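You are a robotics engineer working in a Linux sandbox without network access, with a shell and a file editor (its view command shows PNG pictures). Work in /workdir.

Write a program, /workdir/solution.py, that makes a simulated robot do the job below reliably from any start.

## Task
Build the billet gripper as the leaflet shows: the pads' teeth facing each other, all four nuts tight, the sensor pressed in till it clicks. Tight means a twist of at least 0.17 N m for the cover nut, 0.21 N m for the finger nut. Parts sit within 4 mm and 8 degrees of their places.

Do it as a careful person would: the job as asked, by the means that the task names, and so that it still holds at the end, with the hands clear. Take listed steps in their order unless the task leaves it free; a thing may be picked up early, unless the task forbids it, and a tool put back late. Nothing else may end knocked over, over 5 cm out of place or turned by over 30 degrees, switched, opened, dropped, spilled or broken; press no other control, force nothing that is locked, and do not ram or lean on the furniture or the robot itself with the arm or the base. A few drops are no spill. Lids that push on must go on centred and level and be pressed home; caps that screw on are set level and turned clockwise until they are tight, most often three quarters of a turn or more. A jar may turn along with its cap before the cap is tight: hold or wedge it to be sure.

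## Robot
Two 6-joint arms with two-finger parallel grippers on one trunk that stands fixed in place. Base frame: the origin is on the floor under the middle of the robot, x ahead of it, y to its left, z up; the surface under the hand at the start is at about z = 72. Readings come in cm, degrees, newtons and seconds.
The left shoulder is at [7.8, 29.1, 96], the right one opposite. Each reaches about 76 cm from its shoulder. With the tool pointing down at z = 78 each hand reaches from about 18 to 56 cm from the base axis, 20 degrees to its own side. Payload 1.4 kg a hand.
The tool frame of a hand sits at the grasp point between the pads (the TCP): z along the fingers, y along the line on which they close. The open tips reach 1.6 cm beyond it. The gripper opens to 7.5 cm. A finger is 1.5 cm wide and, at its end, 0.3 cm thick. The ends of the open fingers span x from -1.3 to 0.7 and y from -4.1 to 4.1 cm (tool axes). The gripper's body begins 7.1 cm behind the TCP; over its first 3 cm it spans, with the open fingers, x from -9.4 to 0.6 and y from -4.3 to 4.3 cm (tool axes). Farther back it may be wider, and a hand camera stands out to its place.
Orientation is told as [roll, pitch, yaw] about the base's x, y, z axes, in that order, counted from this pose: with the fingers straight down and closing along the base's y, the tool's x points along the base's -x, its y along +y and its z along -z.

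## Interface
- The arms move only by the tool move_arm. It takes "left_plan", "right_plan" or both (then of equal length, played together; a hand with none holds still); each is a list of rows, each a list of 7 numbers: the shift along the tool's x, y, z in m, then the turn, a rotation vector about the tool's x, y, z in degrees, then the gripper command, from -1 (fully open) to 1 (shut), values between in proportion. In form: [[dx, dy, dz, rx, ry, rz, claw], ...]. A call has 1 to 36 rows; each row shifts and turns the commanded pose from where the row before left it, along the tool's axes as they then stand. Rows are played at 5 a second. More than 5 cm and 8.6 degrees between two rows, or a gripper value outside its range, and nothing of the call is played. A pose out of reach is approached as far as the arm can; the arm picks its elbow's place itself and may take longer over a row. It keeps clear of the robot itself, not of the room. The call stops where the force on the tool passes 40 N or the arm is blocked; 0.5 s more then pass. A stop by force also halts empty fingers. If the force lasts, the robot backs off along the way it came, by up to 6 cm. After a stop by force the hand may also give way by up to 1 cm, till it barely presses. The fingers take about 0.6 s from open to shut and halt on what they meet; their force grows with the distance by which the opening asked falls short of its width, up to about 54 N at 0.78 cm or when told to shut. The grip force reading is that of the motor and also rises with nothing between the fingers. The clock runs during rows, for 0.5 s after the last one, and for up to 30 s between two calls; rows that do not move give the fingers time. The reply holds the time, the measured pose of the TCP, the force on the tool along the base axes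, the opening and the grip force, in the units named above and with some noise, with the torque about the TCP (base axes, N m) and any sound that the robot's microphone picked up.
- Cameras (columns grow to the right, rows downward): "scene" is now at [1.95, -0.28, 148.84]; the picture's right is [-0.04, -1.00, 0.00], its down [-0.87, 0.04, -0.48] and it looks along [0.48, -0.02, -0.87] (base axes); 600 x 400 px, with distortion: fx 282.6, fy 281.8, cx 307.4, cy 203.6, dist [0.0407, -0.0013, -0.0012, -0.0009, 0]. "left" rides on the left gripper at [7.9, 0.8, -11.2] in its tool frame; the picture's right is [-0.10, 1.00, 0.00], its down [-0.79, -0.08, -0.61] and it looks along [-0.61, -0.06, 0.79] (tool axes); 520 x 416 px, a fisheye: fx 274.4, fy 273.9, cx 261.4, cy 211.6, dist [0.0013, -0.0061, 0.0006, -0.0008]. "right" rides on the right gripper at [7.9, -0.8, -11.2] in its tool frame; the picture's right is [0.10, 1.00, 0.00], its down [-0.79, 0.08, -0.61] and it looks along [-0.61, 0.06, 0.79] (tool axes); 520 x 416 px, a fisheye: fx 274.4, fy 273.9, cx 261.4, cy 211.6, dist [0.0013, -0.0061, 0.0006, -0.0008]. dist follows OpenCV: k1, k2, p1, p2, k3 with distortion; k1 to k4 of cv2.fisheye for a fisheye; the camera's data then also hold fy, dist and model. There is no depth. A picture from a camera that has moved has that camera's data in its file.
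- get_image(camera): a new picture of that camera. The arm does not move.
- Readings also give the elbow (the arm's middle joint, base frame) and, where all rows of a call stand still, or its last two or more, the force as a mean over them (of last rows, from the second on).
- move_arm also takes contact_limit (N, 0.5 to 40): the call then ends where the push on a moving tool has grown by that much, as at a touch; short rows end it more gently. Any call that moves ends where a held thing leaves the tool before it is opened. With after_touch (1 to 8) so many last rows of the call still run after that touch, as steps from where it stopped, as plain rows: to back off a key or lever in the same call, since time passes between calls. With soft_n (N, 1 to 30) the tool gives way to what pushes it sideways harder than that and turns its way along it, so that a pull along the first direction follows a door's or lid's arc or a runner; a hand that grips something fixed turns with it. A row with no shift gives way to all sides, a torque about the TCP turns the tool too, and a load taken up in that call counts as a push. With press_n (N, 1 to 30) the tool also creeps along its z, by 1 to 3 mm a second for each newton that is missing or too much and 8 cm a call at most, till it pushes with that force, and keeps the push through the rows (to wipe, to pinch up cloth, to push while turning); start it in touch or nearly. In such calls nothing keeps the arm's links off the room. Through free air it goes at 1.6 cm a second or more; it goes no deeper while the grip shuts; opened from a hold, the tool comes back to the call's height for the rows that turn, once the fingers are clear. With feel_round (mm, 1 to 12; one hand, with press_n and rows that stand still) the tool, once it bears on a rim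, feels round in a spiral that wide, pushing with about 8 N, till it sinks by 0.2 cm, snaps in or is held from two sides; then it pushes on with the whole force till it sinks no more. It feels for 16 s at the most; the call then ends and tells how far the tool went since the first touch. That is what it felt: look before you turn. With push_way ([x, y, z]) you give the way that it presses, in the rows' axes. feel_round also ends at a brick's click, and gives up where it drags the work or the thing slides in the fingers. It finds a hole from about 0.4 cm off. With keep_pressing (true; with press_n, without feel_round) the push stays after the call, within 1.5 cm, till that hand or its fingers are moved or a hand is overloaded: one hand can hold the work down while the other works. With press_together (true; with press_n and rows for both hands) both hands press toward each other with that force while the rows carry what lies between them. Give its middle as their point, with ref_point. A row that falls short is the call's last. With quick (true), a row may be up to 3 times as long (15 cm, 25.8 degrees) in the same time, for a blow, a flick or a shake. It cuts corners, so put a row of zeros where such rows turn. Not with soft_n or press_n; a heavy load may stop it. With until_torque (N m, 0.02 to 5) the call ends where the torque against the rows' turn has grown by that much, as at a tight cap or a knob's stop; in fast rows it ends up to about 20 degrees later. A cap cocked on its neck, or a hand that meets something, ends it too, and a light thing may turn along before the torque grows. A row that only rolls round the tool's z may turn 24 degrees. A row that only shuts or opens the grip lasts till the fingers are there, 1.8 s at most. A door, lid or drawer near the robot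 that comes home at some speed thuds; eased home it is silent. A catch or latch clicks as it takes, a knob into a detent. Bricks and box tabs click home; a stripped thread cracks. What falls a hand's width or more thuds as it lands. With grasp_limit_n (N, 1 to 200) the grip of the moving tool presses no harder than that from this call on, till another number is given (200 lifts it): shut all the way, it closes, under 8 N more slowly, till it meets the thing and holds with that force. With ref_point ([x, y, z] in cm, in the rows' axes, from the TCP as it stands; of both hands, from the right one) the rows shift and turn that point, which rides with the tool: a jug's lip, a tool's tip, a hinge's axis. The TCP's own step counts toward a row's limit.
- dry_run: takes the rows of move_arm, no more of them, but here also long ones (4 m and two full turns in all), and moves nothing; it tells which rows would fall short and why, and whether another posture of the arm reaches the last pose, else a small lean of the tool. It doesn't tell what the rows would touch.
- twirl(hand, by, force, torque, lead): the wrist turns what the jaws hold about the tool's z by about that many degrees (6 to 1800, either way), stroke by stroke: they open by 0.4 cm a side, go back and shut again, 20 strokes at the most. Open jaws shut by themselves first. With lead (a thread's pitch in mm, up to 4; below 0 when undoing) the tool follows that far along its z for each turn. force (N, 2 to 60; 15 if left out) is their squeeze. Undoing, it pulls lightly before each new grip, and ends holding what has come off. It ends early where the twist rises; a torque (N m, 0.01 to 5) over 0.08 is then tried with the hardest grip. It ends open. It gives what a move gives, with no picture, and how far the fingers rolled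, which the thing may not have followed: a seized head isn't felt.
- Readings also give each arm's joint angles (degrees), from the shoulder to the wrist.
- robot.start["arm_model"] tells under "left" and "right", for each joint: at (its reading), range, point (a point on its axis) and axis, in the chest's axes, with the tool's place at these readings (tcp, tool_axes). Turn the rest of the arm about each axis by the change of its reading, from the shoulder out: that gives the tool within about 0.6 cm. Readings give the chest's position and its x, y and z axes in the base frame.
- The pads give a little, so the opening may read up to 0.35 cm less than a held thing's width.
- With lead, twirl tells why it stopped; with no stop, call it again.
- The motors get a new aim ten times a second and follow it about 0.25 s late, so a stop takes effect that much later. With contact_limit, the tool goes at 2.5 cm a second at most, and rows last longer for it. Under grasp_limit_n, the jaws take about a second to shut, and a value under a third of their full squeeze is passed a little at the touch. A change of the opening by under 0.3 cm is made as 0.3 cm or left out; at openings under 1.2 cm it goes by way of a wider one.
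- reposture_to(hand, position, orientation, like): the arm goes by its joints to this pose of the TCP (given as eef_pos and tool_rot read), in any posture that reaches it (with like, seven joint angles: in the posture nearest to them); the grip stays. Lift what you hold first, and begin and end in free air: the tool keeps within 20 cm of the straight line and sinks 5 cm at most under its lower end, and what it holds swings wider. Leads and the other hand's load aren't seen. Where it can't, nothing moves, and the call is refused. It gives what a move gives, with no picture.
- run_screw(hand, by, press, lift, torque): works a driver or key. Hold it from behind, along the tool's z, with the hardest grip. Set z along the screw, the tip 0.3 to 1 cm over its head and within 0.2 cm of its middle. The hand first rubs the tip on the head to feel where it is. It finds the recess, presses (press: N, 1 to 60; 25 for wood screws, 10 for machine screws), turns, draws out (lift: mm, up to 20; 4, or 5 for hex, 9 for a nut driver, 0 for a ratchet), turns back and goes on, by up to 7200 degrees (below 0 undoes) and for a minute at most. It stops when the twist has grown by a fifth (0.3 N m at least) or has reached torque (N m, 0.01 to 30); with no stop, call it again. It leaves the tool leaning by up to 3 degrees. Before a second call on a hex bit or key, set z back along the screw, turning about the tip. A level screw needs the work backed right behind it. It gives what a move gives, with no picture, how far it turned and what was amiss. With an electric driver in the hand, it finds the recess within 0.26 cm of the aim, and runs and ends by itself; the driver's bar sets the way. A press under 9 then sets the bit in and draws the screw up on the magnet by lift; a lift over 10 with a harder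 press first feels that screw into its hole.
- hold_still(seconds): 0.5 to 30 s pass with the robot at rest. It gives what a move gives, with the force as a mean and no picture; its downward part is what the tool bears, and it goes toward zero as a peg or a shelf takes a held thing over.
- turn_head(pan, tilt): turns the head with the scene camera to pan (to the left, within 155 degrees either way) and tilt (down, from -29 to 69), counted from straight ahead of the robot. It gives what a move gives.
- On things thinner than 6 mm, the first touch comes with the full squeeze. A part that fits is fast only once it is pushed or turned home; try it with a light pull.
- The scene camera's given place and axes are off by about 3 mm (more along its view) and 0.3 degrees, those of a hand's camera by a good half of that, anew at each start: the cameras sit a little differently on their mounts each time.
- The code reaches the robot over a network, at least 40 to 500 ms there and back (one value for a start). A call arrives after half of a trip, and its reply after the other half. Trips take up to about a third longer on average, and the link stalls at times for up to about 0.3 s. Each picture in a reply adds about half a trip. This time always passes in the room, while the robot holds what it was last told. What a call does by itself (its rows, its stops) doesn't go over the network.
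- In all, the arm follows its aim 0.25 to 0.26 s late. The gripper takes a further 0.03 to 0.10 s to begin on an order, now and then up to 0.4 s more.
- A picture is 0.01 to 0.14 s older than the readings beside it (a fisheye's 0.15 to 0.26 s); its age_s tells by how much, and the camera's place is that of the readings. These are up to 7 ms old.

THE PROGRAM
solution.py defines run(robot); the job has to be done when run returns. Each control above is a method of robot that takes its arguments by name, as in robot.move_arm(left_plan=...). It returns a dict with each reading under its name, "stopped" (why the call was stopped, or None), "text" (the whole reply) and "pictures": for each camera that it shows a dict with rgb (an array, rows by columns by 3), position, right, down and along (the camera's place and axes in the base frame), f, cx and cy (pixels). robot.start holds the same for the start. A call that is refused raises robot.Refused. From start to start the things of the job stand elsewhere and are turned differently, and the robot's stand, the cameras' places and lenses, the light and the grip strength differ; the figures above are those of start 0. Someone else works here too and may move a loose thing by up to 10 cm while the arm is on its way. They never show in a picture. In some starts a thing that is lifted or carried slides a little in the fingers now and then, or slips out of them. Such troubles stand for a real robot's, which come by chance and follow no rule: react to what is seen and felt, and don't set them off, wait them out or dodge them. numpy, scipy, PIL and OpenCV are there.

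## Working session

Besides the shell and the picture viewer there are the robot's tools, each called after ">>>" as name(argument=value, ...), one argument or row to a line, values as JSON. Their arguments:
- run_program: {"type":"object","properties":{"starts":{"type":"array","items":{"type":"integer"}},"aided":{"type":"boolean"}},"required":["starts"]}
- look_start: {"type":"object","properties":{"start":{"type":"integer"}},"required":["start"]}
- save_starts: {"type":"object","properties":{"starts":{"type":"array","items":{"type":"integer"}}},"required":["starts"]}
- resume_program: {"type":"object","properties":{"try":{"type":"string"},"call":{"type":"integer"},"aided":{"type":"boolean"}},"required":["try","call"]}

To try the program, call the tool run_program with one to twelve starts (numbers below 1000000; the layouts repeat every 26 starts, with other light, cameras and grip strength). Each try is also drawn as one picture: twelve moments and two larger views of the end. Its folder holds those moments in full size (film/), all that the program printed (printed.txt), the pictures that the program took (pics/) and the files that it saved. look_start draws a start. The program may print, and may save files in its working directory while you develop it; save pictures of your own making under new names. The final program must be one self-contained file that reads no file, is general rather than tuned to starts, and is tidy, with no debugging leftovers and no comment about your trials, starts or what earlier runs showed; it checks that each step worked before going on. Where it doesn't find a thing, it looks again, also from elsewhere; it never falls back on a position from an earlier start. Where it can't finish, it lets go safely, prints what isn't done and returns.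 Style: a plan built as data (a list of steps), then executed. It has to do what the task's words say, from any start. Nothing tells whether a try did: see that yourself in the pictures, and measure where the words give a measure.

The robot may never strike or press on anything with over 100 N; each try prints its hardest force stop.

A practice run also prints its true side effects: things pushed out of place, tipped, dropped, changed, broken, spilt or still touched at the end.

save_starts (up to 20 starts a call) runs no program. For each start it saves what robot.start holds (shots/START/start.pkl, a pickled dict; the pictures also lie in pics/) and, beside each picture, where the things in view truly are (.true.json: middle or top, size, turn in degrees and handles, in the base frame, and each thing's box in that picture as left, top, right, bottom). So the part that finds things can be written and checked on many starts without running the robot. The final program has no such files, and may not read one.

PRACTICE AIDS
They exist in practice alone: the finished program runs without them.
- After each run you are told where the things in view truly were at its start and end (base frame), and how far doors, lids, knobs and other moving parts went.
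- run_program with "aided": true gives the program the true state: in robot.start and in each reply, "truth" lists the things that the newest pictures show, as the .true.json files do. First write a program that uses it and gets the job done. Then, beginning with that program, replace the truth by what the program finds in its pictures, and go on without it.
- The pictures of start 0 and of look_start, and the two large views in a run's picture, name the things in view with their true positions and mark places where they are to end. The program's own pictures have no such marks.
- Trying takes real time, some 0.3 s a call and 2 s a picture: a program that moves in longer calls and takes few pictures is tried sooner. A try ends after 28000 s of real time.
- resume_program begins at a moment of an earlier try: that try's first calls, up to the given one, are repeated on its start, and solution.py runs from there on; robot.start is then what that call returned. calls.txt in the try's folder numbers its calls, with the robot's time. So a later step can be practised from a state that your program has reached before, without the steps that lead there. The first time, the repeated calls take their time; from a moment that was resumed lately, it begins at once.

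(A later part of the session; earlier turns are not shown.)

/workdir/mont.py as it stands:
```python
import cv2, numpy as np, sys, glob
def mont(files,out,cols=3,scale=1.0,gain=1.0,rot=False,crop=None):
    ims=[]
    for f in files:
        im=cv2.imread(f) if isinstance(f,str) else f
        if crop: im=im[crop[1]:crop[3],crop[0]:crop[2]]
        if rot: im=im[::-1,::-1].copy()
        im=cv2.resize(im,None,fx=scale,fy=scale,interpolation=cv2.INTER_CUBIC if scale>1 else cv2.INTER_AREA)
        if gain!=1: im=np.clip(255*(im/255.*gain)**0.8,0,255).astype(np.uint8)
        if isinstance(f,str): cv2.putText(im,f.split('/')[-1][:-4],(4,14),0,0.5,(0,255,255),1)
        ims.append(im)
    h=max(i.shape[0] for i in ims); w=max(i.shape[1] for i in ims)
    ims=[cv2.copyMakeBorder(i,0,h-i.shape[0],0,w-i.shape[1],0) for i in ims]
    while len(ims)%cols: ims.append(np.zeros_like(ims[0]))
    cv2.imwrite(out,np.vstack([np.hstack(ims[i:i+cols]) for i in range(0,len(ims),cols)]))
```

```bash
cd /workdir && wc -l src/* && cat src/6_look.py
```

```text
   183 src/1_geo.py
   309 src/2_shapes.py
   324 src/3_pictures.py
   400 src/4_state.py
   188 src/5_plan.py
   393 src/6_look.py
   609 src/7_fit.py
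   238 src/8_nuts.py
    59 src/9_steps.py
  2703 total

# ---------------------------------------------------------------- looking and getting about

APART = 2.5


def legs_through(corners):
    return [np.linspace(a, b, 2 + int(np.abs(b - a).max() / 1.5)) for a, b in zip(corners, corners[1:])]


class Bench:
    """The work place: what stands where, how to look at it, and how to get a hand there."""

    def __init__(self, robot):
        self.robot, self.knowledge = robot, Knowledge()
        self.arms = [Arm(robot, name, self.knowledge) for name in SIDES]
        self.housing, self.top, self.paper, self.allowed, self.wall = None, None, None, None, []
        self.last_seen, self.upset, self.refuted = {}, set(), []
        for arm in self.arms:
            picture = self.picture(arm)
            arm.mount = inverse(arm.told) @ picture.told
            self.measure_mount(picture)
            arm.resync()

    def other(self, arm):
        return self.arms[arm is self.arms[0]]

    def loose(self, kind=None):
        return [thing for thing in self.knowledge.things
                if not thing.fitted and thing.holder is None and kind in (None, thing.kind)]

    def table(self):
        return TABLE if self.housing is None else self.housing.pose[2, 3] - 0.12

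    def needed(self, kind):
        return kind.count - sum(thing.kind is kind for thing in self.knowledge.things if thing.fitted or thing.holder)

    def spares(self, kind):
        """The likeliest loose things of a kind, no more of them than are still needed."""
        return sorted(self.loose(kind), key=lambda thing: -thing.credit())[:self.needed(kind)]

    def sure(self, kind):
        """The spare things of a kind that have been seen well."""
        return [thing for thing in self.spares(kind) if thing.credit() > 0.58]

    def standing(self):
        """All that stands on the table, without the doubtful finds of a kind whose number is full."""
        return [thing for thing in self.knowledge.things if thing.holder is None
                and (thing.fitted or thing.score > 0.58 and self.needed(thing.kind) or thing in self.spares(thing.kind))]

    def obstacles(self, *without):
        things = [thing for thing in self.standing() if thing not in without]
        return Obstacles(things, self.wall, self.table())

    # -------- pictures

    def picture(self, arm):
        """A new picture from a hand's camera, or from the head's for None, once the arm has stopped swaying."""
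        time.sleep(0.3)
        camera = arm.name if arm else 'scene'
        picture = Picture(self.robot.get_image(camera=camera)['pictures'][camera])
        picture.arm = arm
        return picture

    def camera(self, picture):
        return self.knowledge.camera(picture.arm, picture)[0]

    def screen(self, picture, loose=True):
        """Notes what may block the picture's view: the arms and the things known so far."""
        back = inverse(self.camera(picture))
        picture.screens = [(thing, thing.kind.shape, back @ thing.world(), 0.08) for thing in self.knowledge.things
                           if loose or thing.fitted or thing.holder]
        for arm in self.arms:
            picture.screens.append((None, gripper_shape(arm.opening), back @ arm.tool(), 0.15 if picture.arm else 2))
            if arm is not picture.arm:
                picture.screens.append((None, arm.shape(), back, 0.5))
        picture.screens.append((None, SHELF, back, 1.8))

    def measure(self, picture, thing, least=0.45, trust=True):
        """Fits a thing's edges near where it is expected and learns from that; tells whether it was there."""
        self.screen(picture)
        shape = thing.kind.shape
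        expected, H, doubt = self.knowledge.expect(picture.arm, picture, thing)
        points, pixels, _, weights = picture.outline(shape, expected, thing)
        if weights.sum() < (50 if thing is self.housing else 10):
            return None
        motion = picture.motion(expected, points, pixels)
        blur = np.sqrt(np.einsum('nij,jk,nik->n', motion, doubt, motion).mean())
        fits = [picture.fit(shape, expected, doubt, None, thing, (2.5, 1.5, 1, 0.7, 0.7)[2 if blur < 1.2 else 0:])]
        if blur > 2 or fits[0].quality < max(least, 0.55):
            start = picture.slide(shape, expected, int(np.clip(3 * blur, 6, 45)), thing)
            fits.append(picture.fit(shape, expected, doubt, start, thing, (4, 2.5, 1.5, 1, 0.7, 0.7)[1 if blur < 6 else 0:]))
        if thing.holder and blur > 6 and thing.kind.size.max() > 4:
            about = inverse(thing.pose) @ shift(z=TIP)
            for pitch in (-14, -7, 7, 14):
                start = picture.slide(shape, expected @ about @ turn('y', pitch) @ inverse(about), 15, thing)
                fits.append(picture.fit(shape, expected, doubt, start, thing, (4, 2.5, 1.5, 1, 0.7, 0.7)))
        fit = max(fits, key=lambda fit: fit.quality)
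        away = untwist(inverse(expected) @ fit.pose)
        surprise = np.sqrt(away @ np.linalg.solve(doubt, away))
        trace('measure', picture, thing, fit, blur, surprise)
        if trust and picture.arm and fit.quality > 0.55:
            if thing.holder and surprise > 3.5:
                self.knowledge.loosen(thing, spread(0.3, 0.03, 0.3, 0.5, 4, 0.5))
                return self.measure(picture, thing, least, False)
            if surprise > 4.5 and thing in [self.housing] + self.loose():
                self.knowledge.distrust(picture.arm, surprise / 2)
                if thing is not self.housing:
                    self.knowledge.loosen(thing, spread(0.1, 0.1, 0.1, 1, 1, 1))
                return self.measure(picture, thing, least, False)
        if fit.quality < least or surprise > 6 or fit.amount < 8:
            return False
        self.knowledge.learn(expected, H, doubt, fit)
        return True

    def measure_mount(self, picture):
        """Learns from the open fingertips how the camera sits on its hand."""
        picture.screens = []
        expected, H, doubt = self.knowledge.expect_fingertips(picture.arm)
        fit = max((picture.fit(FINGERTIPS, expected, doubt, start, None, (4, 2.5, 1.5, 1, 0.7, 0.7))
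                   for start in (None, picture.slide(FINGERTIPS, expected, 10))), key=lambda fit: fit.quality)
        if fit.quality > 0.55:
            self.knowledge.learn(expected, H, doubt, fit)

    def look(self, arm, *things, least=0.45):
        """Takes a picture and measures the housing, where it is near, and these things in it."""
        picture = self.picture(arm)
        if np.linalg.norm(self.camera(picture)[:3, 3] - self.housing.centre()) < 38:
            self.measure(picture, self.housing)
        return picture, [self.measure(picture, thing, least) for thing in things]

    def perched(self, picture, centre, radius, inside):
        """The small parts that the picture shows lying on the fitted cover. From then on they count as blocking its view."""
        covers = [thing for thing in self.knowledge.things if thing.fitted and thing.kind is COVER]
        kinds = [kind for kind in PARTS if kind in self.upset and kind.size.max() < 6 and self.needed(kind)]
        if not (covers and kinds):
            return []
        corners, deck = apply(covers[0].pose, COVER.shape.corners()), np.zeros(EXTENT, np.uint8)
        fill(deck, cells(corners), 1)
        camera, height = self.camera(picture), corners[:, 2].max() + 0.1 - TABLE
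        view = TopView(picture, shift(z=-height) @ camera, self.top, centre, radius)
        view.colours['table'] = view.seen
        finds = [find._replace(pose=shift(z=height) @ find.pose)
                 for find in view.find(kinds, inside & (deck > 0), kinds if picture.arm else ()) if find.score > 0.55]
        picture.screens += [(find, find.kind.shape, inverse(camera) @ find.pose, 0.2) for find in finds]
        return finds

    def take_stock(self, picture, centre=None, radius=None):
        """Replaces what is known of the loose things in view by what the picture shows."""
        self.screen(picture, loose=False)
        camera, known = self.camera(picture), self.loose()
        inside = np.ones(EXTENT, bool) if centre is None else np.linalg.norm((places() - centre)[..., :2], axis=2) < radius - 3
        fitted = [thing.kind for thing in self.knowledge.things if thing.fitted]
        kinds = [kind for kind in PARTS + (BLOCK,) if fitted.count(kind) < kind.count]
        finds, view = self.perched(picture, centre, radius, inside), TopView(picture, camera, self.top, centre, radius, self.paper)
        for find in finds + view.find(kinds, self.allowed & inside, [kind for kind in self.upset if picture.arm or kind.size.max() > 4]):
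            where = apply(find.pose, find.kind.middle)
            if self.paper[tuple(np.clip(cells(where).astype(int), 0, EXTENT - 1))]:
                continue
            clear = picture.shows(apply(inverse(camera) @ find.pose, find.kind.shape.points), find).mean()
            twins = [thing for thing in known if thing.kind is find.kind
                     and np.linalg.norm(thing.centre() - where) < 2 + find.kind.size.max() / 4]
            if twins:
                known.remove(twins[0])
                if clear < 0.6 or (twins[0].verified and not picture.arm and np.linalg.norm(twins[0].centre() - where) < 1):
                    continue
            elif len(self.knowledge.things) >= 23 or find.score < self.least_score(picture, find.kind, where):
                continue
            thing = twins[0] if twins else self.knowledge.add(find.kind, find.pose)
            self.put(thing, find.pose)
            thing.score = find.score
            thing.verified = bool(picture.arm) and np.linalg.norm(camera[:3, 3] - where) < 30 and clear > 0.6
        for thing in known:
            where, points = thing.centre(), apply(inverse(camera) @ thing.pose, thing.kind.shape.points)
            near = centre is None or np.linalg.norm((where - centre)[:2]) < radius - 3 - thing.kind.size.max() / 2
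            if near and picture.shows(points).mean() > 0.8 and (picture.arm or thing.kind is not BLOCK):
                self.knowledge.things.remove(thing)
                if picture.arm and thing.kind in self.upset:
                    self.refuted.append((thing.kind, where))
        return view

    def least_score(self, picture, kind, point):
        """How well a new find has to match: better where a close look has found no such thing before."""
        if any(other is kind and np.linalg.norm(place - point) < 3 for other, place in self.refuted):
            return 0.62 if picture.arm else np.inf
        return 0.45

    def put(self, thing, T, slack=0.6):
        """Notes that a thing lies, in the rest that is nearest to this pose, on the table, the base plate or the cover."""
        rest = thing.kind.rests[thing.kind.attitude(T)]
        axis = 0 if abs(rest[2, 2]) > 0.9 else 2
        heading = (np.arctan2(T[1, axis], T[0, axis]) - np.arctan2(rest[1, axis], rest[0, axis])) / RAD
        laid = shift(z=self.table()) @ turn('z', heading if thing.kind.period(rest) else 0) @ rest
        away = apply(T, thing.kind.middle) - apply(laid, thing.kind.middle)
        laid = shift(*away[:2]) @ laid
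        over = (np.abs(apply(inverse(self.housing.pose) @ laid, thing.kind.shape.points))[:, :2] < PLATE[:2]).all(1).mean()
        over *= thing.kind in self.upset
        lean = 0.1 + 40 * (0 < over < 0.8) / thing.kind.size.max()
        height = DECK if away[2] > DECK - 2 else PLATE[2] * min(1.5 * over, 1)
        self.knowledge.lay(thing, shift(z=height) @ laid, spread(slack, slack, 0.3 if over else 0.03, lean, lean, 8 * slack), self.housing)

    # -------- the head's view

    def face(self, point):
        self.robot.turn_head(pan=float(np.arctan2(point[1], point[0]) / RAD),
                             tilt=float(min(np.arctan2(149 - TABLE, np.hypot(*point[:2])) / RAD, 68)))
        self.knowledge.head_moved()

    def find_housing(self):
        for target in (None, (52, 0), (40, -35), (40, 35), (15, -50), (15, 50)):
            if target:
                self.face(target)
            picture = self.picture(None)
            self.screen(picture)
            finds = TopView(picture, picture.told).find([HOUSING])
            if finds and finds[0].score > 0.5:
                self.housing = self.knowledge.add(HOUSING, finds[0].pose)
                self.housing.fitted = True
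                self.knowledge.lay(self.housing, finds[0].pose, spread(1, 1, 0.2, 0.02, 0.02, 2))
                return
        raise Trouble('the housing is nowhere to be seen')

    def map_table(self, picture):
        """Finds the extent of the table top and the leaflet that stands on it."""
        self.screen(picture, loose=False)
        view = TopView(picture, self.camera(picture))
        back, left, _ = np.moveaxis(apply(inverse(self.housing.pose), places()), -1, 0)
        behind = (back > 7) & (back < 60) & (np.abs(left) < 38)
        lit = cv2.distanceTransform(1 - sheet(behind & (view.colours['white'] > 0.5)), cv2.DIST_L2, 5) * CELL
        paper = sheet((lit == 0) | behind & (lit < 14) & (view.colours['pale'] > 0.5))
        if paper.any():
            spots = cv2.convexHull(np.argwhere(paper))[:, 0]
            fill(paper, spots, 1)
            foot = np.c_[CORNER + spots * CELL, np.full(len(spots), TABLE + 2)]
            self.wall = [foot + k * (0.8 * self.housing.pose[:3, 0] + 2 * UP) for k in range(14)]
        near = (np.abs(back) < 36) & (np.abs(left) < 56)
        bare = cv2.morphologyEx((view.colours['table'] > 0.5).astype(np.uint8), cv2.MORPH_OPEN, disc(6))
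        top = np.zeros_like(bare)
        fill(top, np.argwhere((bare > 0) & near & (paper == 0)), 1)
        self.paper = paper > 0
        self.top = (top > 0) & (paper == 0) & (view.seen > 0)
        self.allowed = near & (cv2.erode(paper, disc(10)) == 0) & ((cv2.dilate(top, disc(10)) > 0) | (view.seen == 0))

    def survey(self):
        """With the arms out of the way, sees from the head where everything is; gives the places in plain view."""
        self.park(*self.arms)
        if self.housing is None:
            self.find_housing()
            self.face(apply(self.housing.pose, (-5, 0, 0)))
        picture = self.picture(None)
        self.measure(picture, self.housing, 0.3)
        if self.top is None:
            self.map_table(picture)
        return self.take_stock(picture).seen > 0

    # -------- moving

    def raised(self, arm, T, height, nearer=0.0):
        """The pose lifted to a height, and moved towards or from the shoulder as far as the reach demands."""
        inward = shoulder(arm.side)[:2] - T[:2, 3]
        options = np.array([shift(*((nearer + back) * inward / np.linalg.norm(inward)), max(height - T[2, 3], 0)) @ T
                            for back in sorted(np.arange(-12, 20, 0.5), key=abs)])
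        return next(iter(options[arm.room_at(options) > 1.5]), T)

    def over(self, arm, T, height):
        return self.raised(arm, T, T[2, 3] + height)

    def apart(self, arm, q):
        """The least room between the two arms, with this one at q."""
        a, b = arm.balls(q), self.other(arm).balls()
        return (np.linalg.norm(a[:, None, :3] - b[:, :3], axis=2) - a[:, None, 3] - b[:, 3]).min()

    def route(self, arm, goal):
        """The corners of a free way in joint angles, no higher than the obstacles demand, and its room from the other arm."""
        obstacles, start = self.obstacles(), arm.tool()
        carried = arm.carried()
        top, home = max(start[2, 3], goal[2, 3]), aim(shoulder(arm.side) + (28, 0, 4), 0, 10)
        ways = [(top + rise, nearer, []) for rise in (0, 2, 4, 7, 10, 14, 18, 23) for nearer in (0, 4)[:1 + (rise > 3)]]
        routes = ([self.raised(arm, start, height, nearer), *via, self.raised(arm, goal, height, nearer)]
                  for height, nearer, via in ways + [(92, 0, [home]), (100, 0, [home]), (96, 6, [home])])
        distance, angle = gap(start, goal)
        margin, height = (0.4, 0.3) if distance < 2.5 and angle < 12 else (1.2, 1.0)
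        best, apart = None, min(self.apart(arm, arm.true_joints()), APART + 1)
        for route in routes:
            corners = [arm.true_joints()] + [arm.joints_at(T) for T in route + [goal]]
            if not np.isfinite(corners).all():
                continue
            legs = legs_through(corners)
            tools = [arm.tool(leg) for leg in legs]
            middle, free = np.vstack(tools[1:-1]), arm.room_at(np.vstack(tools))
            ends = [obstacles.clearance(leg, arm.opening, 0.2, carried) for leg in (tools[0], tools[-1][::-1])]
            nearest = min(self.apart(arm, q) for q in np.vstack(legs)[::3]) if self.other(arm).out() else np.inf
            faults = [height - obstacles.clearance(middle, arm.opening, margin, carried).min(),
                      (TABLE + 7.5 - arm.lowest(middle).min()) / 12 * (distance > 10),
                      (min(free[0], free[-1], 1.5) - free.min() - 0.5) / 2,
                      *(min(heights[0], 0.3) - heights.min() - 0.2 for heights in ends),
                      0.2 - obstacles.clearance(middle, arm.opening, 0.2, carried).min()]
            if nearest < 10 and max(faults[1:]) < 0.8 and not arm.gets_past(corners[1:]):
                nearest = -np.inf
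            fault = max(0.7 * np.tanh(max(faults[0], apart - nearest - 0.3) / 2), *faults[1:])
            trace('route', faults)
            if best is None or fault < best[0]:
                best = fault, corners, nearest
            if fault <= 0:
                break
        if best is None or best[0] > 0.8:
            raise Trouble('no free way for the %s hand' % arm.name)
        return best[1:]

    def lowered(self, arm, corners):
        """The same way as low as is safe, so that a load that slips has not far to fall.
        It stays above the loose things round it, since someone may have moved them."""
        tools = arm.tool(np.vstack(legs_through(corners)))
        tops = [apply(thing.pose, thing.kind.shape.corners())[:, 2].max() for thing in self.loose()
                if np.linalg.norm(tools[:, :2, 3] - thing.centre()[:2], axis=1).min() < 18]
        obstacles, load = self.obstacles(), np.array([apply(T, arm.carried()) for T in tools])
        spare = np.min([obstacles.clearance(tools, arm.opening, 2.4), obstacles.above(load, 5).min(1),
                        arm.lowest(tools) - max([self.table() + 2.1] + tops)], 0) - 1.2
        drops = [(arm.room_at(shift(z=-drop) @ tools) > 1.5) & (drop <= spare) for drop in np.arange(0.5, 25, 0.5)]
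        heights = tools[:, 2, 3] - 0.5 * np.cumprod(drops, 0).sum(0)
        heights[[0, -1]] = tools[[0, -1], 2, 3]
        marks = np.array([apply(T, [(0, 0, 0), (0, 8, 0), (-8, 0, -6)])[:, :2] for T in tools])
        along = np.r_[0, np.cumsum(np.linalg.norm(np.diff(marks, axis=0), axis=2).max(1))]
        tools[:, 2, 3] = np.minimum(tools[:, 2, 3], (heights - 1.5 * np.abs(along[:, None] - along)).max(1))
        kept = [0]
        for k in range(1, len(tools) - 1):
            if max(np.divide(gap(tools[kept[-1]], tools[k + 1]), (2.5, 4.5))) > 1 and gap(tools[kept[-1]], tools[k])[0] > 0.3:
                kept.append(k)
        return [*arm.joints_at(tools[kept]), corners[-1]]

    def travel(self, arm, goal, wait=3, beside=False):
        """Takes the tool to a pose in free air, with the other arm out of the way unless it is to work beside it."""
        if not beside:
            self.park(self.other(arm))
        for _ in range(2):
            corners, _ = self.route(arm, goal)
            if arm.load and not beside:
                corners = self.lowered(arm, corners)
            readings = [q - arm.error(q) for before, q in zip(corners, corners[1:]) if np.abs(q - before).max() > 0.05]
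            why = arm.follow(*readings, pace=1.0 if arm.load is None else 0.6, wait=wait)
            if why:
                raise Trouble('the %s hand was stopped on its way: %s' % (arm.name, why))
            if np.abs(arm.command - arm.q - arm.trail(arm.q, 0)).max() < 4:
                return
            arm.resync()
            trace('lagged', gap(arm.tool(), goal))
            if gap(arm.tool(), goal)[0] < (1.5 if wait else 3):
                break
        if gap(arm.tool(), goal)[0] > 3:
            if not beside:
                arm.bar(goal)
            raise Trouble('the %s hand falls short of its goal' % arm.name)

    def park(self, *arms):
        """Takes arms to their rests, the one with the freer way first."""
        arms = [arm for arm in arms if arm.out()]
        if len(arms) > 1:
            arms.sort(key=lambda arm: -self.route(arm, arm.rest)[1])
        for arm in arms:
            self.travel(arm, arm.rest, wait=0, beside=True)
            arm.resync()

    def viewpoints(self, arm, point, distance, margin=3.0):
        """Tool poses from which the hand's camera sees a point from this far, with the cost of each."""
        ahead = (7.9 - 0.37 * distance, 0, 0.93 * distance - 11.2)
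        tools = np.array([aim(point, heading, tilt) @ shift(*ahead @ -np.eye(3))
                          for heading in range(-180, 180, 10) for tilt in range(-30, 51, 10)])
        costs = posture_cost(arm, tools, 0)
        costs[self.obstacles().clearance(tools, WIDEST, margin) < margin] = np.inf
        return tools[np.isfinite(costs)], costs[np.isfinite(costs)]

    def calibrate(self, arm):
        """Looks at the housing from several sides, which teaches the filter the arm's errors."""
        point = apply(self.housing.pose, (0, 0, 4))
        tools, costs = (np.concatenate(parts) for parts in zip(*(self.viewpoints(arm, point, d, 4.0) for d in (22, 28, 34))))
        angles, chosen = arm.joints_at(tools), []
        for _ in range(min(7, len(tools))):
            novelty = np.min([np.linalg.norm((angles - angles[k]) * [1, 1, 1, 1, 1, 0.6], axis=1) for k in chosen] or [0 * costs], 0)
            distance = np.linalg.norm(tools[:, :3, 3] - point, axis=1)
            chosen.append(int(np.argmax(novelty - 6 * costs - 1.5 * distance)))
        seen = 0
        while chosen:
            k = chosen.pop(int(np.argmin([np.abs(angles[k] - arm.q).max() for k in chosen])) if seen else 0)
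            if arm.room_at(tools[k]) < 1.5:
                continue
            self.travel(arm, tools[k])
            picture = self.picture(arm)
            if seen < 3:
                self.measure_mount(picture)
            seen += bool(self.measure(picture, self.housing))
        if len(tools) and seen < 3:
            raise Trouble('the %s hand\'s camera does not find the housing' % arm.name)
```

```bash
cd /workdir && sed -n 1,260p src/7_fit.py; cat src/9_steps.py
```

```text
# ---------------------------------------------------------------- handling the parts

SPOTS = np.mgrid[-0.7:0.71:0.035, -0.7:0.71:0.035].reshape(2, -1).T
SUPPORT_PLAY = spread(0.15, 0.06, 0, 0, 0, 0.7)


def place_in_housing(step):
    """Where the leaflet shows a step's part."""
    supports = [other for other in STEPS if other.name == step.support]
    return place_in_housing(supports[0]) @ step.seat if supports else step.seat


class Aim:
    """A held part and the seat that it is meant for."""

    def __init__(self, arm, support, seat, planned):
        self.arm, self.thing, self.support, self.viewers, self.marks = arm, arm.load, support, [arm], []
        self.rim, self.drift, self.chances = -np.inf, np.zeros(3), None
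        self.relative = min((seat @ turn('z', spin) for spin in self.thing.kind.spins),
                            key=lambda relative: gap(support.pose @ relative, planned)[1])

    def seat(self):
        return self.support.pose @ self.relative

    def tool(self, height, x=0.0, y=0.0):
        """The tool pose that holds the part so far over and beside its seat."""
        return shift(x, y, height) @ self.seat() @ inverse(self.thing.pose)

    def nose(self):
        return apply(self.thing.pose, self.thing.kind.nose)

    def off(self):
        """How far the part's nose is from its seat, and the part's turn from there in degrees."""
        return -self.arm.miss(self.tool(0), self.nose()) / [1, 1, 1, RAD, RAD, RAD]

    def arc(self, level):
        """If the shoulder alone lowers the part to a level: its turn, the part's x, y and heading there,
        and how these follow the wrist's three joints."""
        J = jacobian(self.arm.side, self.arm.true_joints(), self.nose())
        J[3:] /= RAD
        off, slope = self.off(), J[:, 1] / J[2, 1]
        return ((level - off[2]) / J[2, 1], (off + slope * (level - off[2]))[[0, 1, 5]],
                (J - np.outer(slope, J[2]))[[0, 1, 5], 3:])

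    def steer(self, level, spot):
        """Turns the wrist until the shoulder's arc would take the part to this spot of the level."""
        arm = self.arm
        within = np.array([0.05, 0.05, 99 if self.thing.kind.spins == ROUND else 5 / self.thing.kind.size.max()])
        for k in range(5):
            _, landing, J = self.arc(level)
            miss, J = (np.r_[spot, 0] - self.drift - landing) / within, J / within[:, None]
            if np.linalg.norm(miss) < 1 + 0.2 * k:
                return
            used = [0, 1, 2] if abs(miss[2]) > 0.7 else [0, 1]
            change = np.zeros(6)
            change[3:][used] = np.linalg.lstsq(J[:, used], miss, rcond=None)[0]
            change[3:] *= np.linalg.norm(J * change[3:], axis=0) > 0.6
            arm.nudge(change)

    def swing(self, level, pace=0.4):
        """Takes the part to a level with the shoulder, the wrist resting in the middle of its friction."""
        arm, change = self.arm, np.zeros(6)
        change[1] = self.arc(level)[0]
        taut = np.where([0, 1, 0, 1, 1, 1], arm.q + arm.trail(arm.q, np.sign(change)), arm.command)
        rows = 1 + int(abs(change[1]) / pace)
        arm.play(*(taut + change * k / rows for k in range(rows + 1)))

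    def poise(self, level):
        """Holds the part square, a little over a level, with the joints relaxed, and weighs where its seat may be."""
        self.arm.settle(self.tool(level + 0.6), self.nose(), (0.25, 0.3, 0.8), tries=2)
        self.arm.play(self.arm.q + self.arm.trail(self.arm.q, 0))
        knowledge, nose = self.arm.knowledge, pose(apply(self.seat(), self.thing.kind.nose))
        J = (adjoint(inverse(nose)) @ (knowledge.frame(self.thing)[1] - knowledge.frame(self.support)[1]))[:2]
        doubt = J @ knowledge.doubt @ J.T + 0.08 ** 2 * np.eye(2)
        trace('poise', np.sqrt(np.diag(doubt)))
        self.rim, self.chances = -np.inf, (1 + (SPOTS @ np.linalg.inv(doubt) * SPOTS).sum(1) / 5) ** -3

    def tap(self, level, spot=None):
        """Lifts the part clear of all that it has touched, lowers it on a spot or the likeliest one, and tells where it stops."""
        clear = max(level, self.rim)
        for _ in range(3):
            if self.off()[2] < clear + 0.25:
                self.swing(clear + 0.6, 1)
        spot = SPOTS[self.chances.argmax()] if spot is None else spot
        self.steer(level, spot)
        meant = self.arc(level)[1]
        self.swing(level - 0.8)
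        stop = self.off()[:3]
        trace('tap', spot, meant, self.arc(level)[1], self.off())
        self.drift += 0.4 * (np.clip(self.arc(level)[1] - meant, -0.5, 0.5) - self.drift)
        self.chances *= 1 - 0.9 * np.exp(-((SPOTS - stop[:2]) ** 2).sum(1) / 0.12 ** 2)
        self.rim = max(self.rim, stop[2])
        return stop


class Fitter(Bench):
    """Fetches the parts and fits them."""

    def __init__(self, robot):
        super().__init__(robot)
        self.built, self.lost = {}, []

    def seat(self, step):
        return self.built[step.support].pose @ step.seat

    # -------- choosing

    def free_spots(self, thing, rests, berth=0.0, count=10):
        """For each rest: poses on the bare table, clear of everything else, in which a thing could be set down."""
        kind = thing.kind
        taken = np.zeros(EXTENT, np.uint8)
        for other in self.standing():
            if other is not thing:
                fill(taken, cells(apply(other.pose, other.kind.shape.corners())), 1)
        fill(taken, cells(apply(self.housing.pose, square(-9.5 - berth, 5.5 + berth, -12 - berth, 12 + berth, 0))), 1)
        width = cv2.distanceTransform((self.top & (taken == 0)).astype(np.uint8), cv2.DIST_L2, 5) * CELL
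        points, clear = places()[::4, ::4].reshape(-1, 3), width[::4, ::4].ravel()
        size = np.ptp(apply(rests[-1], kind.shape.corners()), axis=0)[:2]
        reach = np.array([np.linalg.norm((points - shoulder(arm.side))[:, :2], axis=1) for arm in self.arms])
        merit = np.minimum(clear - np.hypot(*size) / 2, 4) - 0.15 * np.abs(reach.min(0) - 38) \
            - 0.3 * np.maximum(reach.max(0) - 54, 0) * (reach.max(0) < 66)
        merit[(clear < size.min() / 2 + 2) | (points[:, 0] < 22)] = -np.inf
        spots = []
        while len(spots) < count / len(rests) ** 0.5 and np.isfinite(merit.max()):
            spots.append(points[merit.argmax()])
            merit[np.linalg.norm(points - spots[-1], axis=1) < 8] = -np.inf

        def fits(T):
            return width[tuple(np.clip(cells(apply(T, kind.shape.points[::4])), 0, EXTENT - 1).astype(int).T)].min() > 1.3

        sites = [[shift(*spot[:2], self.table()) @ turn('z', heading) @ rest
                  for spot in spots for heading in range(0, kind.period(rest), 10 if size.max() > 15 else 20) or [0]] for rest in rests]
        return list(filter(None, (list(filter(fits, poses)) for poses in sites)))

    def plan(self, thing, step, favourite=None):
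        obstacles = self.obstacles(thing)
        carry = plan_carry(thing, self.seat(step), step.rise, [], self.arms, obstacles, favourite)
        if carry is None or carry.cost > 7:
            carry = plan_carry(thing, self.seat(step), step.rise,
                               self.free_spots(thing, thing.kind.way_up(thing.pose)), self.arms, obstacles, favourite)
        return carry

    def choose(self, step):
        """The part that is easiest to bring to its seat, and the first carry. Where there is none, it makes way for one."""
        for k in range(7):
            self.search(step.kind, self.needed(step.kind) if k else 1)
            carries = [(thing, carry) for thing in self.spares(step.kind) if (carry := self.plan(thing, step))]
            if carries:
                return min(carries, key=lambda pair: pair[1].cost)
            if k == 0:
                for thing in self.spares(step.kind):
                    self.upset.add(thing.kind)
                    self.inspect_any(thing.centre())
            elif not (k < 3 and self.make_room(step.kind) or any(map(self.shove, self.spares(step.kind)))):
                break
        raise Trouble('no %s is within reach' % step.kind.name)

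    def search(self, kind, count):
        """Looks for missing things with the head, then with the hands: first at doubtful finds and where the head's view is blocked."""
        if len(self.sure(kind)) >= count:
            return
        bare = self.allowed & (np.abs(apply(inverse(self.housing.pose), places()))[..., :2] > PLATE[:2]).any(2)
        hidden = bare & ~self.survey()
        for thing in self.loose(kind):
            if len(self.sure(kind)) < count and thing in self.loose() and thing not in self.sure(kind):
                self.inspect_any(thing.centre())
        points = places()[::20, ::20][bare[::20, ::20]]
        dark = cv2.GaussianBlur(hidden.astype(np.float32), (0, 0), 20)[::20, ::20][bare[::20, ::20]]
        merit = np.minimum(dark, 0.25) - np.linalg.norm(points - self.housing.centre(), axis=1) / 200
        merit[SHELF.holds(points + 10 * UP)] = -np.inf
        if kind in self.last_seen:
            merit += 0.5 * ramp(np.linalg.norm((points - self.last_seen[kind])[:, :2], axis=1), 25, 0)
        while len(self.sure(kind)) < count and np.isfinite(merit.max()):
            point = points[merit.argmax()]
            picture, distance = self.inspect_any(point), np.linalg.norm(points - point, axis=1)
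            trace('search', kind.name, point, bool(picture), np.array([t.score for t in self.loose(kind)]))
            done = distance < (6 if picture else 1)
            if picture:
                back = inverse(self.camera(picture))
                done |= (distance < 12) & np.all([picture.shows(apply(back, points + off)) for off in circle(0, 0, 2.5, 1, 4)], 0)
            merit[done] = -np.inf
        if not self.spares(kind):
            raise Trouble('no %s is to be seen' % kind.name)

    def inspect_any(self, point):
        """Looks at a place with the nearer hand that can; tells whether one could."""
        for arm in sorted(self.arms, key=lambda arm: np.linalg.norm(shoulder(arm.side) - point)):
            try:
                return self.inspect(arm, point, arm.tool())
            except Trouble:
                continue
        return None

    # -------- picking up and setting down

    def inspect(self, arm, point, then, across=np.zeros(3)):
        """Looks closely, from well above and across a direction, at what lies round a point."""
        tools, costs = (np.concatenate(parts) for parts in zip(*(self.viewpoints(arm, point, d) for d in (21, 26, 32, 39))))
        if not len(tools):
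            raise Trouble('the %s hand cannot get a view' % arm.name)
        rays = (tools @ arm.mount)[:, :3, 3] - point
        distance = np.linalg.norm(rays, axis=1)
        detour = np.abs(arm.joints_at(tools) - arm.joints_at(then)).max(1)
        sight = self.obstacles(*self.loose()).above(point + rays[:, None] * np.linspace(0.08, 0.6, 20)[:, None], 0.8).min(1)
        arm.claw = -1.0
        self.travel(arm, tools[np.argmin(0.5 * costs + detour / 30 + distance / 8 + 8 * ramp(rays[:, 2] / distance, 0.8, 0.2)
                                         + 5 * ramp(sight, 1, -2) + 8 * np.abs(rays @ across) / distance)])
        picture, _ = self.look(arm)
        self.take_stock(picture, point, 17)
        return picture

    def approach(self, arm, thing, goal, opening):
        """Takes the jaws to a little over a pose at a thing; past close neighbours they go down slowly, well aimed."""
        above = np.array([self.over(arm, goal, height) for height in np.arange(2.5, 12)])
        first = np.argmax(self.obstacles(thing).clearance(above, opening, 0.8) > 0)
        arm.open_to(opening)
        self.travel(arm, above[first])
        if first:
            trace('narrow', first)
            arm.settle(above[first], within=(0.15, 0.4, 1.5))
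            why = arm.glide(above[0], pace=0.25, wait=2)
            if why:
                raise Trouble('the %s hand was stopped: %s' % (arm.name, why))

    def reach(self, arm, goal, within):
        """Goes down to a pose from just above it; after a miss once more, allowing for the miss, unless something is in the way."""
        allowance, pace = UP * (0.15 + 0.13 * ramp(arm.q[2], 85, 55)), 0.5 - 0.38 * ramp(arm.q[2], 70, 55)
        for _ in range(2):
            arm.glide(pose(allowance) @ goal, pace)
            first = arm.miss(goal, (0, 0, TIP))[:3]
            if np.linalg.norm(first) > 1:
                break
            arm.settle(goal, within=within, tries=3)
            if np.abs(arm.miss(goal, (0, 0, TIP))[:3]).max() < within[1] + 0.22:
                return
            trace('reach again', first, arm.miss(goal, (0, 0, TIP))[:3], arm.reply[arm.name + '_force'])
            if arm.reply[arm.name + '_force'][2] > 9:
                break
            allowance += 0.7 * first
            arm.glide(self.over(arm, goal, 1.8), wait=1)
        arm.resync()
        arm.bar(goal)
        raise Trouble('the %s hand does not get down to its place' % arm.name)

    def gone(self, arm, thing):
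        """Looks at a thing; tells whether its place is in view and it is not there."""
        picture, (seen,) = self.look(arm, thing)
        points = apply(inverse(self.camera(picture)) @ thing.pose, thing.kind.shape.points)
        return not seen and picture.shows(points, thing).mean() > 0.5

    def pick(self, thing, carry):
        """Takes hold of a thing and lifts it; tells whether it was still where it had been seen."""
        arm, grasp = carry.arm, carry.grasp
        relative = inverse(thing.pose) @ carry.source.tool
        wide = self.obstacles().clearance((shift(z=2.5) @ carry.source.tool)[None], 4.5) > 0.5
        self.approach(arm, thing, carry.source.tool, max(carry.source.opening, 4.5 if wide else 0))
        if self.gone(arm, thing) or gap(thing.pose @ relative, carry.source.tool)[0] > 1:
            return False
        arm.open_to(carry.source.opening)

# ---------------------------------------------------------------- the plan

def at(x, y, z, heading=0):
    return shift(x, y, z) @ turn('z', heading)


# The seat is counted in the support's frame; `rise` is how far over it the part first meets the work.
Step = namedtuple('Step', 'name action kind support seat rise clamps torque', defaults=(None, 0))
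STEPS = [
    Step('piston', Builder.place, PISTON, 'housing', at(0, 0, 2.7), 3.76),
    Step('left slider', Builder.place, SLIDER, 'housing', at(0, 3.98, 4.5, 90), 1.96),
    Step('right slider', Builder.place, SLIDER, 'housing', at(0, -3.98, 4.5, 90), 1.96),
    Step('cover', Builder.place, COVER, 'housing', at(0, 0, 6.49, 90), 3.1),
    Step('left cover nut', Builder.screw, COVER_NUT, 'housing', at(0, 8.62, 7.5), 1.05, 'cover', 0.17),
    Step('right cover nut', Builder.screw, COVER_NUT, 'housing', at(0, -8.62, 7.5), 1.05, 'cover', 0.17),
    Step('left finger', Builder.place, FINGER, 'left slider', at(0, 3.96, 3.05, 180), 2.55),
    Step('right finger', Builder.place, FINGER, 'right slider', at(0, 3.96, 3.05, 180), 2.55),
    Step('left finger nut', Builder.screw, FINGER_NUT, 'left slider', at(0, 0, 4.55), 1.1, 'left finger', 0.21),
    Step('right finger nut', Builder.screw, FINGER_NUT, 'right slider', at(0, 0, 4.55), 1.1, 'right finger', 0.21),
    Step('left pad', Builder.fit_pad, PAD, 'left finger', at(0.41, -3.695, 0.55, 0), 1.15),
    Step('right pad', Builder.fit_pad, PAD, 'right finger', at(-0.41, -3.695, 0.55, 180), 1.15),
    Step('sensor', Builder.press, SENSOR, 'housing', at(-4.09, -8.22, 4.15), 1.69),
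]
CHECKS = [step._replace(action=Builder.check_pad) for step in STEPS if step.kind is PAD]


def title(step):
    return ('check of the ' if step.action is Builder.check_pad else '') + step.name


def persist(builder, action, tries=10):
    """Does something, and after each mishap tidies up and does it again."""
    for k in range(tries):
        try:
            if k:
                builder.recover()
            return action()
        except (Trouble, ValueError, builder.robot.Refused) as trouble:
            print('Trouble: %s.' % trouble)
            trace('trouble', builder)
    raise Trouble('gave up after %d tries' % tries)


def run(robot):
    builder, todo = Builder(robot), STEPS + CHECKS
    try:
        persist(builder, builder.get_ready)
        persist(builder, lambda: builder.clear_for(STEPS))
        while todo:
            persist(builder, lambda: todo[0].action(builder, todo[0]))
            print('Done: %s.' % title(todo.pop(0)))
            trace('done', builder, len(STEPS + CHECKS) - len(todo))
    except Trouble as trouble:
        print('Not done: %s (%s).' % (', '.join(map(title, todo)), trouble))
    try:
        persist(builder, builder.finish, 3)
    except Trouble as trouble:
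        print('The hands could not be put away (%s).' % trouble)
```

```bash
cd /workdir && grep -n "== saved\|no cover nut\|Trouble\|trouble" runs/090_start187/log.txt | head -40; ls runs/090_start187/pics | wc -l; cat pp.py; cat t47.py | head -40
```

```text
1:== saved 0 at call 43 time 104.6 real 75
30:== saved 1 at call 105 time 224.7 real 217
65:== saved 2 at call 162 time 299.2 real 264
97:== saved 3 at call 243 time 449.6 real 347
118:== saved 4 at call 281 time 526.3 real 389
180:== saved 5 at call 404 time 830.3 real 526
529:Trouble: no cover nut is to be seen.
530:== saved t1378 at call 1378 time 3696.3 real 1924
578:Trouble: no cover nut is to be seen.
579:== saved t1532 at call 1532 time 4153.9 real 2100
624:Trouble: no cover nut is to be seen.
625:== saved t1678 at call 1678 time 4577.1 real 2259
670:Trouble: no cover nut is to be seen.
671:== saved t1814 at call 1814 time 4977.1 real 2407
766:Trouble: no cover nut is to be seen.
767:== saved t2089 at call 2089 time 5778.1 real 2729
866:Trouble: no cover nut is to be seen.
867:== saved t2356 at call 2356 time 6551.9 real 3133
962:Trouble: no cover nut is to be seen.
963:== saved t2625 at call 2625 time 7330.6 real 3541
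1010:Trouble: no cover nut is to be seen.
1011:== saved t2757 at call 2757 time 7706.2 real 3735
1060:Trouble: no cover nut is to be seen.
1061:== saved t2893 at call 2893 time 8100.6 real 3938
1107:Trouble: no cover nut is to be seen.
1108:== saved t3017 at call 3017 time 8474.1 real 4132
2048
import glob,sys
from mont import *
def pics(run,c0,c1):
    f=sorted((x for x in glob.glob('runs/%s/pics/*.png'%run) if not x.split('/')[-1].startswith('000')),key=lambda x:int(x.split('/')[-1].split('_')[0]))
    c=[int(l.split()[0]) for l in open('runs/%s/calls.txt'%run) if 'get_image' in l]
    return [(k,x) for k,x in zip(c[-len(f):],f) if c0<=k<=c1]
if __name__=='__main__':
    p=pics(sys.argv[1],int(sys.argv[2]),int(sys.argv[3])); print([(k,x.split('/')[-1]) for k,x in p])
    mont([x for k,x in p][:12],'v.png',int(sys.argv[4]) if len(sys.argv)>4 else 3,float(sys.argv[5]) if len(sys.argv)>5 else 0.9,1.3,rot=True)
from dev import *
import json,glob
from pp import pics
from mont import mont
def picture_of(run,c,b):
    f=dict(pics(run,c,c))[c]; d=json.load(open(f[:-4]+'.json')); d['rgb']=cv2.imread(f)[:,:,::-1]
    P=logs(run,'play')
    for a in b.arms:
        p=[p for p in P if p['arm']==a.name and p['c']<=c][-1]; a.q,a.command,a.opening=p['q1'],p['c1'],p['opening']
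    pic=Picture(d); pic.arm=next((a for a in b.arms if a.name in f.split('/')[-1]),None)
    return pic
if __name__=='__main__':
    main.trace=lambda *a:None
    run='078_start107'; ims=[]
    for c in (47,49,53,57,269):
        b=load(run,'0'); p=picture_of(run,c,b); b.measure(p,b.housing); b.screen(p,loose=False)
        v=TopView(p,b.camera(p),b.top,np.array([68,-4,72.]),17,b.paper)
        for seed in v.seeds(SLIDER,b.allowed[v.window],10):
            for f in v.locate(SLIDER,seed,SLIDER.rests[0]):
                r=v.match(SLIDER,f.pose,1).score
                if f.score>0.3: print(c,seed,f.pose[:3,3],'%.0f'%heading(f.pose),'score %.2f rough %.2f edge %.2f'%(f.score,r,2*f.score-r))
        rgb=p.read(p.rgb,p.project(apply(inverse(v.camera),v.places)))
        ims+=[rgb[::-1,::-1,::-1].astype(np.uint8),(np.dstack([v.colours['grey'],v.colours['table']*.5,v.colours['white']*.7+.3*b.paper[v.window]])*255).astype(np.uint8)[::-1,::-1]]
    mont(ims,'v.png',4,3)
```

```bash
cd /workdir && sed -n 1,3p runs/090_start187/log.txt | cut -c1-1500; sed -n 176,260p runs/090_start187/log.txt | cut -c1-200; ls runs/090_start187/pics | head -20
```

```text
== saved 0 at call 43 time 104.6 real 75
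stock: housing 1.00 [55.7 14.  76.3] -0; finger nut 0.88 [62.8 -3.8 72.6] 0; finger nut 0.88 [ 37.5 -14.5  72.6] 0; pad 0.86 [ 41.  -26.5  72.7] -27; piston 0.86 [43.8 23.4 75.3] 0; cover 0.84 [58.2 39.5 72.4] 74; pad 0.83 [41.8 -2.  72.7] 2; cover nut 0.82 [35.6 21.7 72.6] 0; cover nut 0.82 [ 47.  -27.6  72.6] 0; slider 0.78 [39.3  7.1 74.7] 84; finger 0.76 [34.8 40.6 72.7] -172; slider 0.76 [ 69.8 -15.1  74.7] 164; finger 0.74 [45.3 37.  72.7] -115; sensor 0.67 [45.6  6.9 72.7] 133; block 0.66 [ 51.3 -18.7  72.9] -0
#45 carry sensor left 8.22 relay Grip(point=(0, 0, 3.3), across=0, width=1.42, cost=0, skew=0, short=0, endwise=False) 19.01 19.0
#398 stroke 6 0.06 2.23 0.35 [-0.01, 0.17, 0.37] [-0.18  0.02  0.03]
#399 stroke 2 0.05 2.23 0.34 [0.14, 0.04, 0.32] [-0.15  0.05  0.08]
#400 stroke -2 0.04 2.23 0.39 [0.05, 0.02, 0.42] [-0.12  0.04  0.08]
Done: left cover nut.
== saved 5 at call 404 time 830.3 real 526
   TRUE cover nut [55.8, 22.6, 80.3] -73.0 0
   TRUE cover nut [47.5, -28.0, 72.7] 21.0 0
#408 carry cover nut right 0.99 final Grip(point=(0, 0, 1.05), across=0, width=2.4, cost=0, skew=0, short=0, endwise=False) 40.0 40.0
  #410 r sees cover nut q0.22 n92 blur 2.8 surprise 4.7
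#412 carry cover nut none
#417 search cover nut [ 50. -25.  72.] True []
#421 search cover nut [65. 15. 72.] True []
#425 search cover nut [ 40. -25.  72.] True []
#427 search cover nut [ 55. -30.  72.] True []
#429 search cover nut [ 55. -15.  72.] True []
#433 search cover nut [30. 55. 72.] True []
#435 search cover nut [20. 50. 72.] True []
#437 search cover nut [60. 30. 72.] True []
#439 search cover nut [60.  0. 72.] True []
#441 search cover nut [50. 15. 72.] True []
#443 search cover nut [30. 65. 72.] True []
#447 search cover nut [ 40. -10.  72.] True []
#451 search cover nut [50.  5. 72.] True []
#455 search cover nut [ 65. -25.  72.] True []
#459 search cover nut [20. 65. 72.] True []
#463 search cover nut [45. -5. 72.] True []
#467 search cover nut [70. 30. 72.] True []
#469 search cover nut [40. 15. 72.] True []
#471 search cover nut [75. 20. 72.] True []
#475 search cover nut [ 30. -20.  72.] True []
#479 search cover nut [45. 30. 72.] True []
#481 search cover nut [20.  5. 72.] True []
#483 search cover nut [35.  5. 72.] True [0.59]
#485 carry cover nut none
#490 search cover nut [40.  0. 72.] True []
#492 search cover nut [50.  0. 72.] True []
#496 search cover nut [ 40. -10.  72.] True []
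#500 search cover nut [65. 15. 72.] True []
#502 search cover nut [35. 10. 72.] True [0.51]
#504 search cover nut [60.  0. 72.] True [0.51]
#508 search cover nut [ 45. -15.  72.] True [0.51]
#512 search cover nut [50. 15. 72.] True [0.51]
#516 search cover nut [ 30. -10.  72.] True [0.51]
#520 search cover nut [30. 55. 72.] True [0.51]
#522 search cover nut [20. 50. 72.] True [0.51]
#524 search cover nut [60. 30. 72.] True [0.51 0.46]
#528 search cover nut [ 55. -15.  72.] True [0.51 0.46]
#532 search cover nut [30. 65. 72.] True [0.51 0.46]
#534 search cover nut [20.  0. 72.] True [0.51 0.46]
#536 search cover nut [20. 65. 72.] True [0.51 0.46]
#538 search cover nut [75. 20. 72.] True [0.51 0.46]
#540 search cover nut [45. 30. 72.] True [0.51 0.32]
#542 search cover nut [65. 35. 72.] True [0.51 0.32]
#544 search cover nut [50. 35. 72.] True [0.51 0.34]
#546 search cover nut [20. 10. 72.] True [0.51 0.34]
#550 search cover nut [ 30. -20.  72.] True [0.51 0.34]
#554 search cover nut [20. 20. 72.] True [0.51 0.34]
#556 search cover nut [30. 20. 72.] True [0.34]
#558 search cover nut [35. 30. 72.] True [0.34]
#562 search cover nut [75. -5. 72.] True [0.34]
#566 search cover nut [20. 30. 72.] True [0.34]
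#568 search cover nut [70. 40. 72.] True [0.34]
#572 search cover nut [ 45. -25.  72.] True [0.34]
#574 search cover nut [ 65. -15.  72.] True [0.34]
#578 search cover nut [35. 40. 72.] True [0.34]
#580 search cover nut [55. 50. 72.] True [0.34]
#582 search cover nut [45. 50. 72.] True [0.34]
#586 search cover nut [ 75. -20.  72.] True [0.34]
#590 search cover nut [85. 40. 72.] True [0.34]
#594 search cover nut [90. -5. 72.] True [0.34]
#596 search cover nut [ 20. -30.  72.] True [0.34]
#600 search cover nut [75. 50. 72.] True [0.34]
#604 search cover nut [ 60. -30.  72.] True [0.34]
#606 search cover nut [ 80. -25.  72.] True [0.34]
#610 search cover nut [55. 60. 72.] True [0.34]
#612 search cover nut [65. 60. 72.] True [0.34]
#616 search cover nut [ 30. -30.  72.] True [0.34]
#620 search cover nut [90. 50. 72.] True [0.34]
#622 search cover nut [80. 60. 72.] True [0.34]
#624 carry cover nut none
#629 search cover nut [50. 35. 72.] True []
#631 search cover nut [65. 20. 72.] True []
#633 search cover nut [55. 40. 72.] True []
#635 search cover nut [65. 10. 72.] True []
#637 search cover nut [40. 35. 72.] True []
000_left.json
000_left.png
000_right.json
000_right.png
000_scene.json
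000_scene.png
001_left.json
001_left.png
003_right.json
003_right.png
010_scene.json
010_scene.png
012_scene.json
012_scene.png
015_left.json
015_left.png
017_left.json
017_left.png
020_left.json
020_left.png
```

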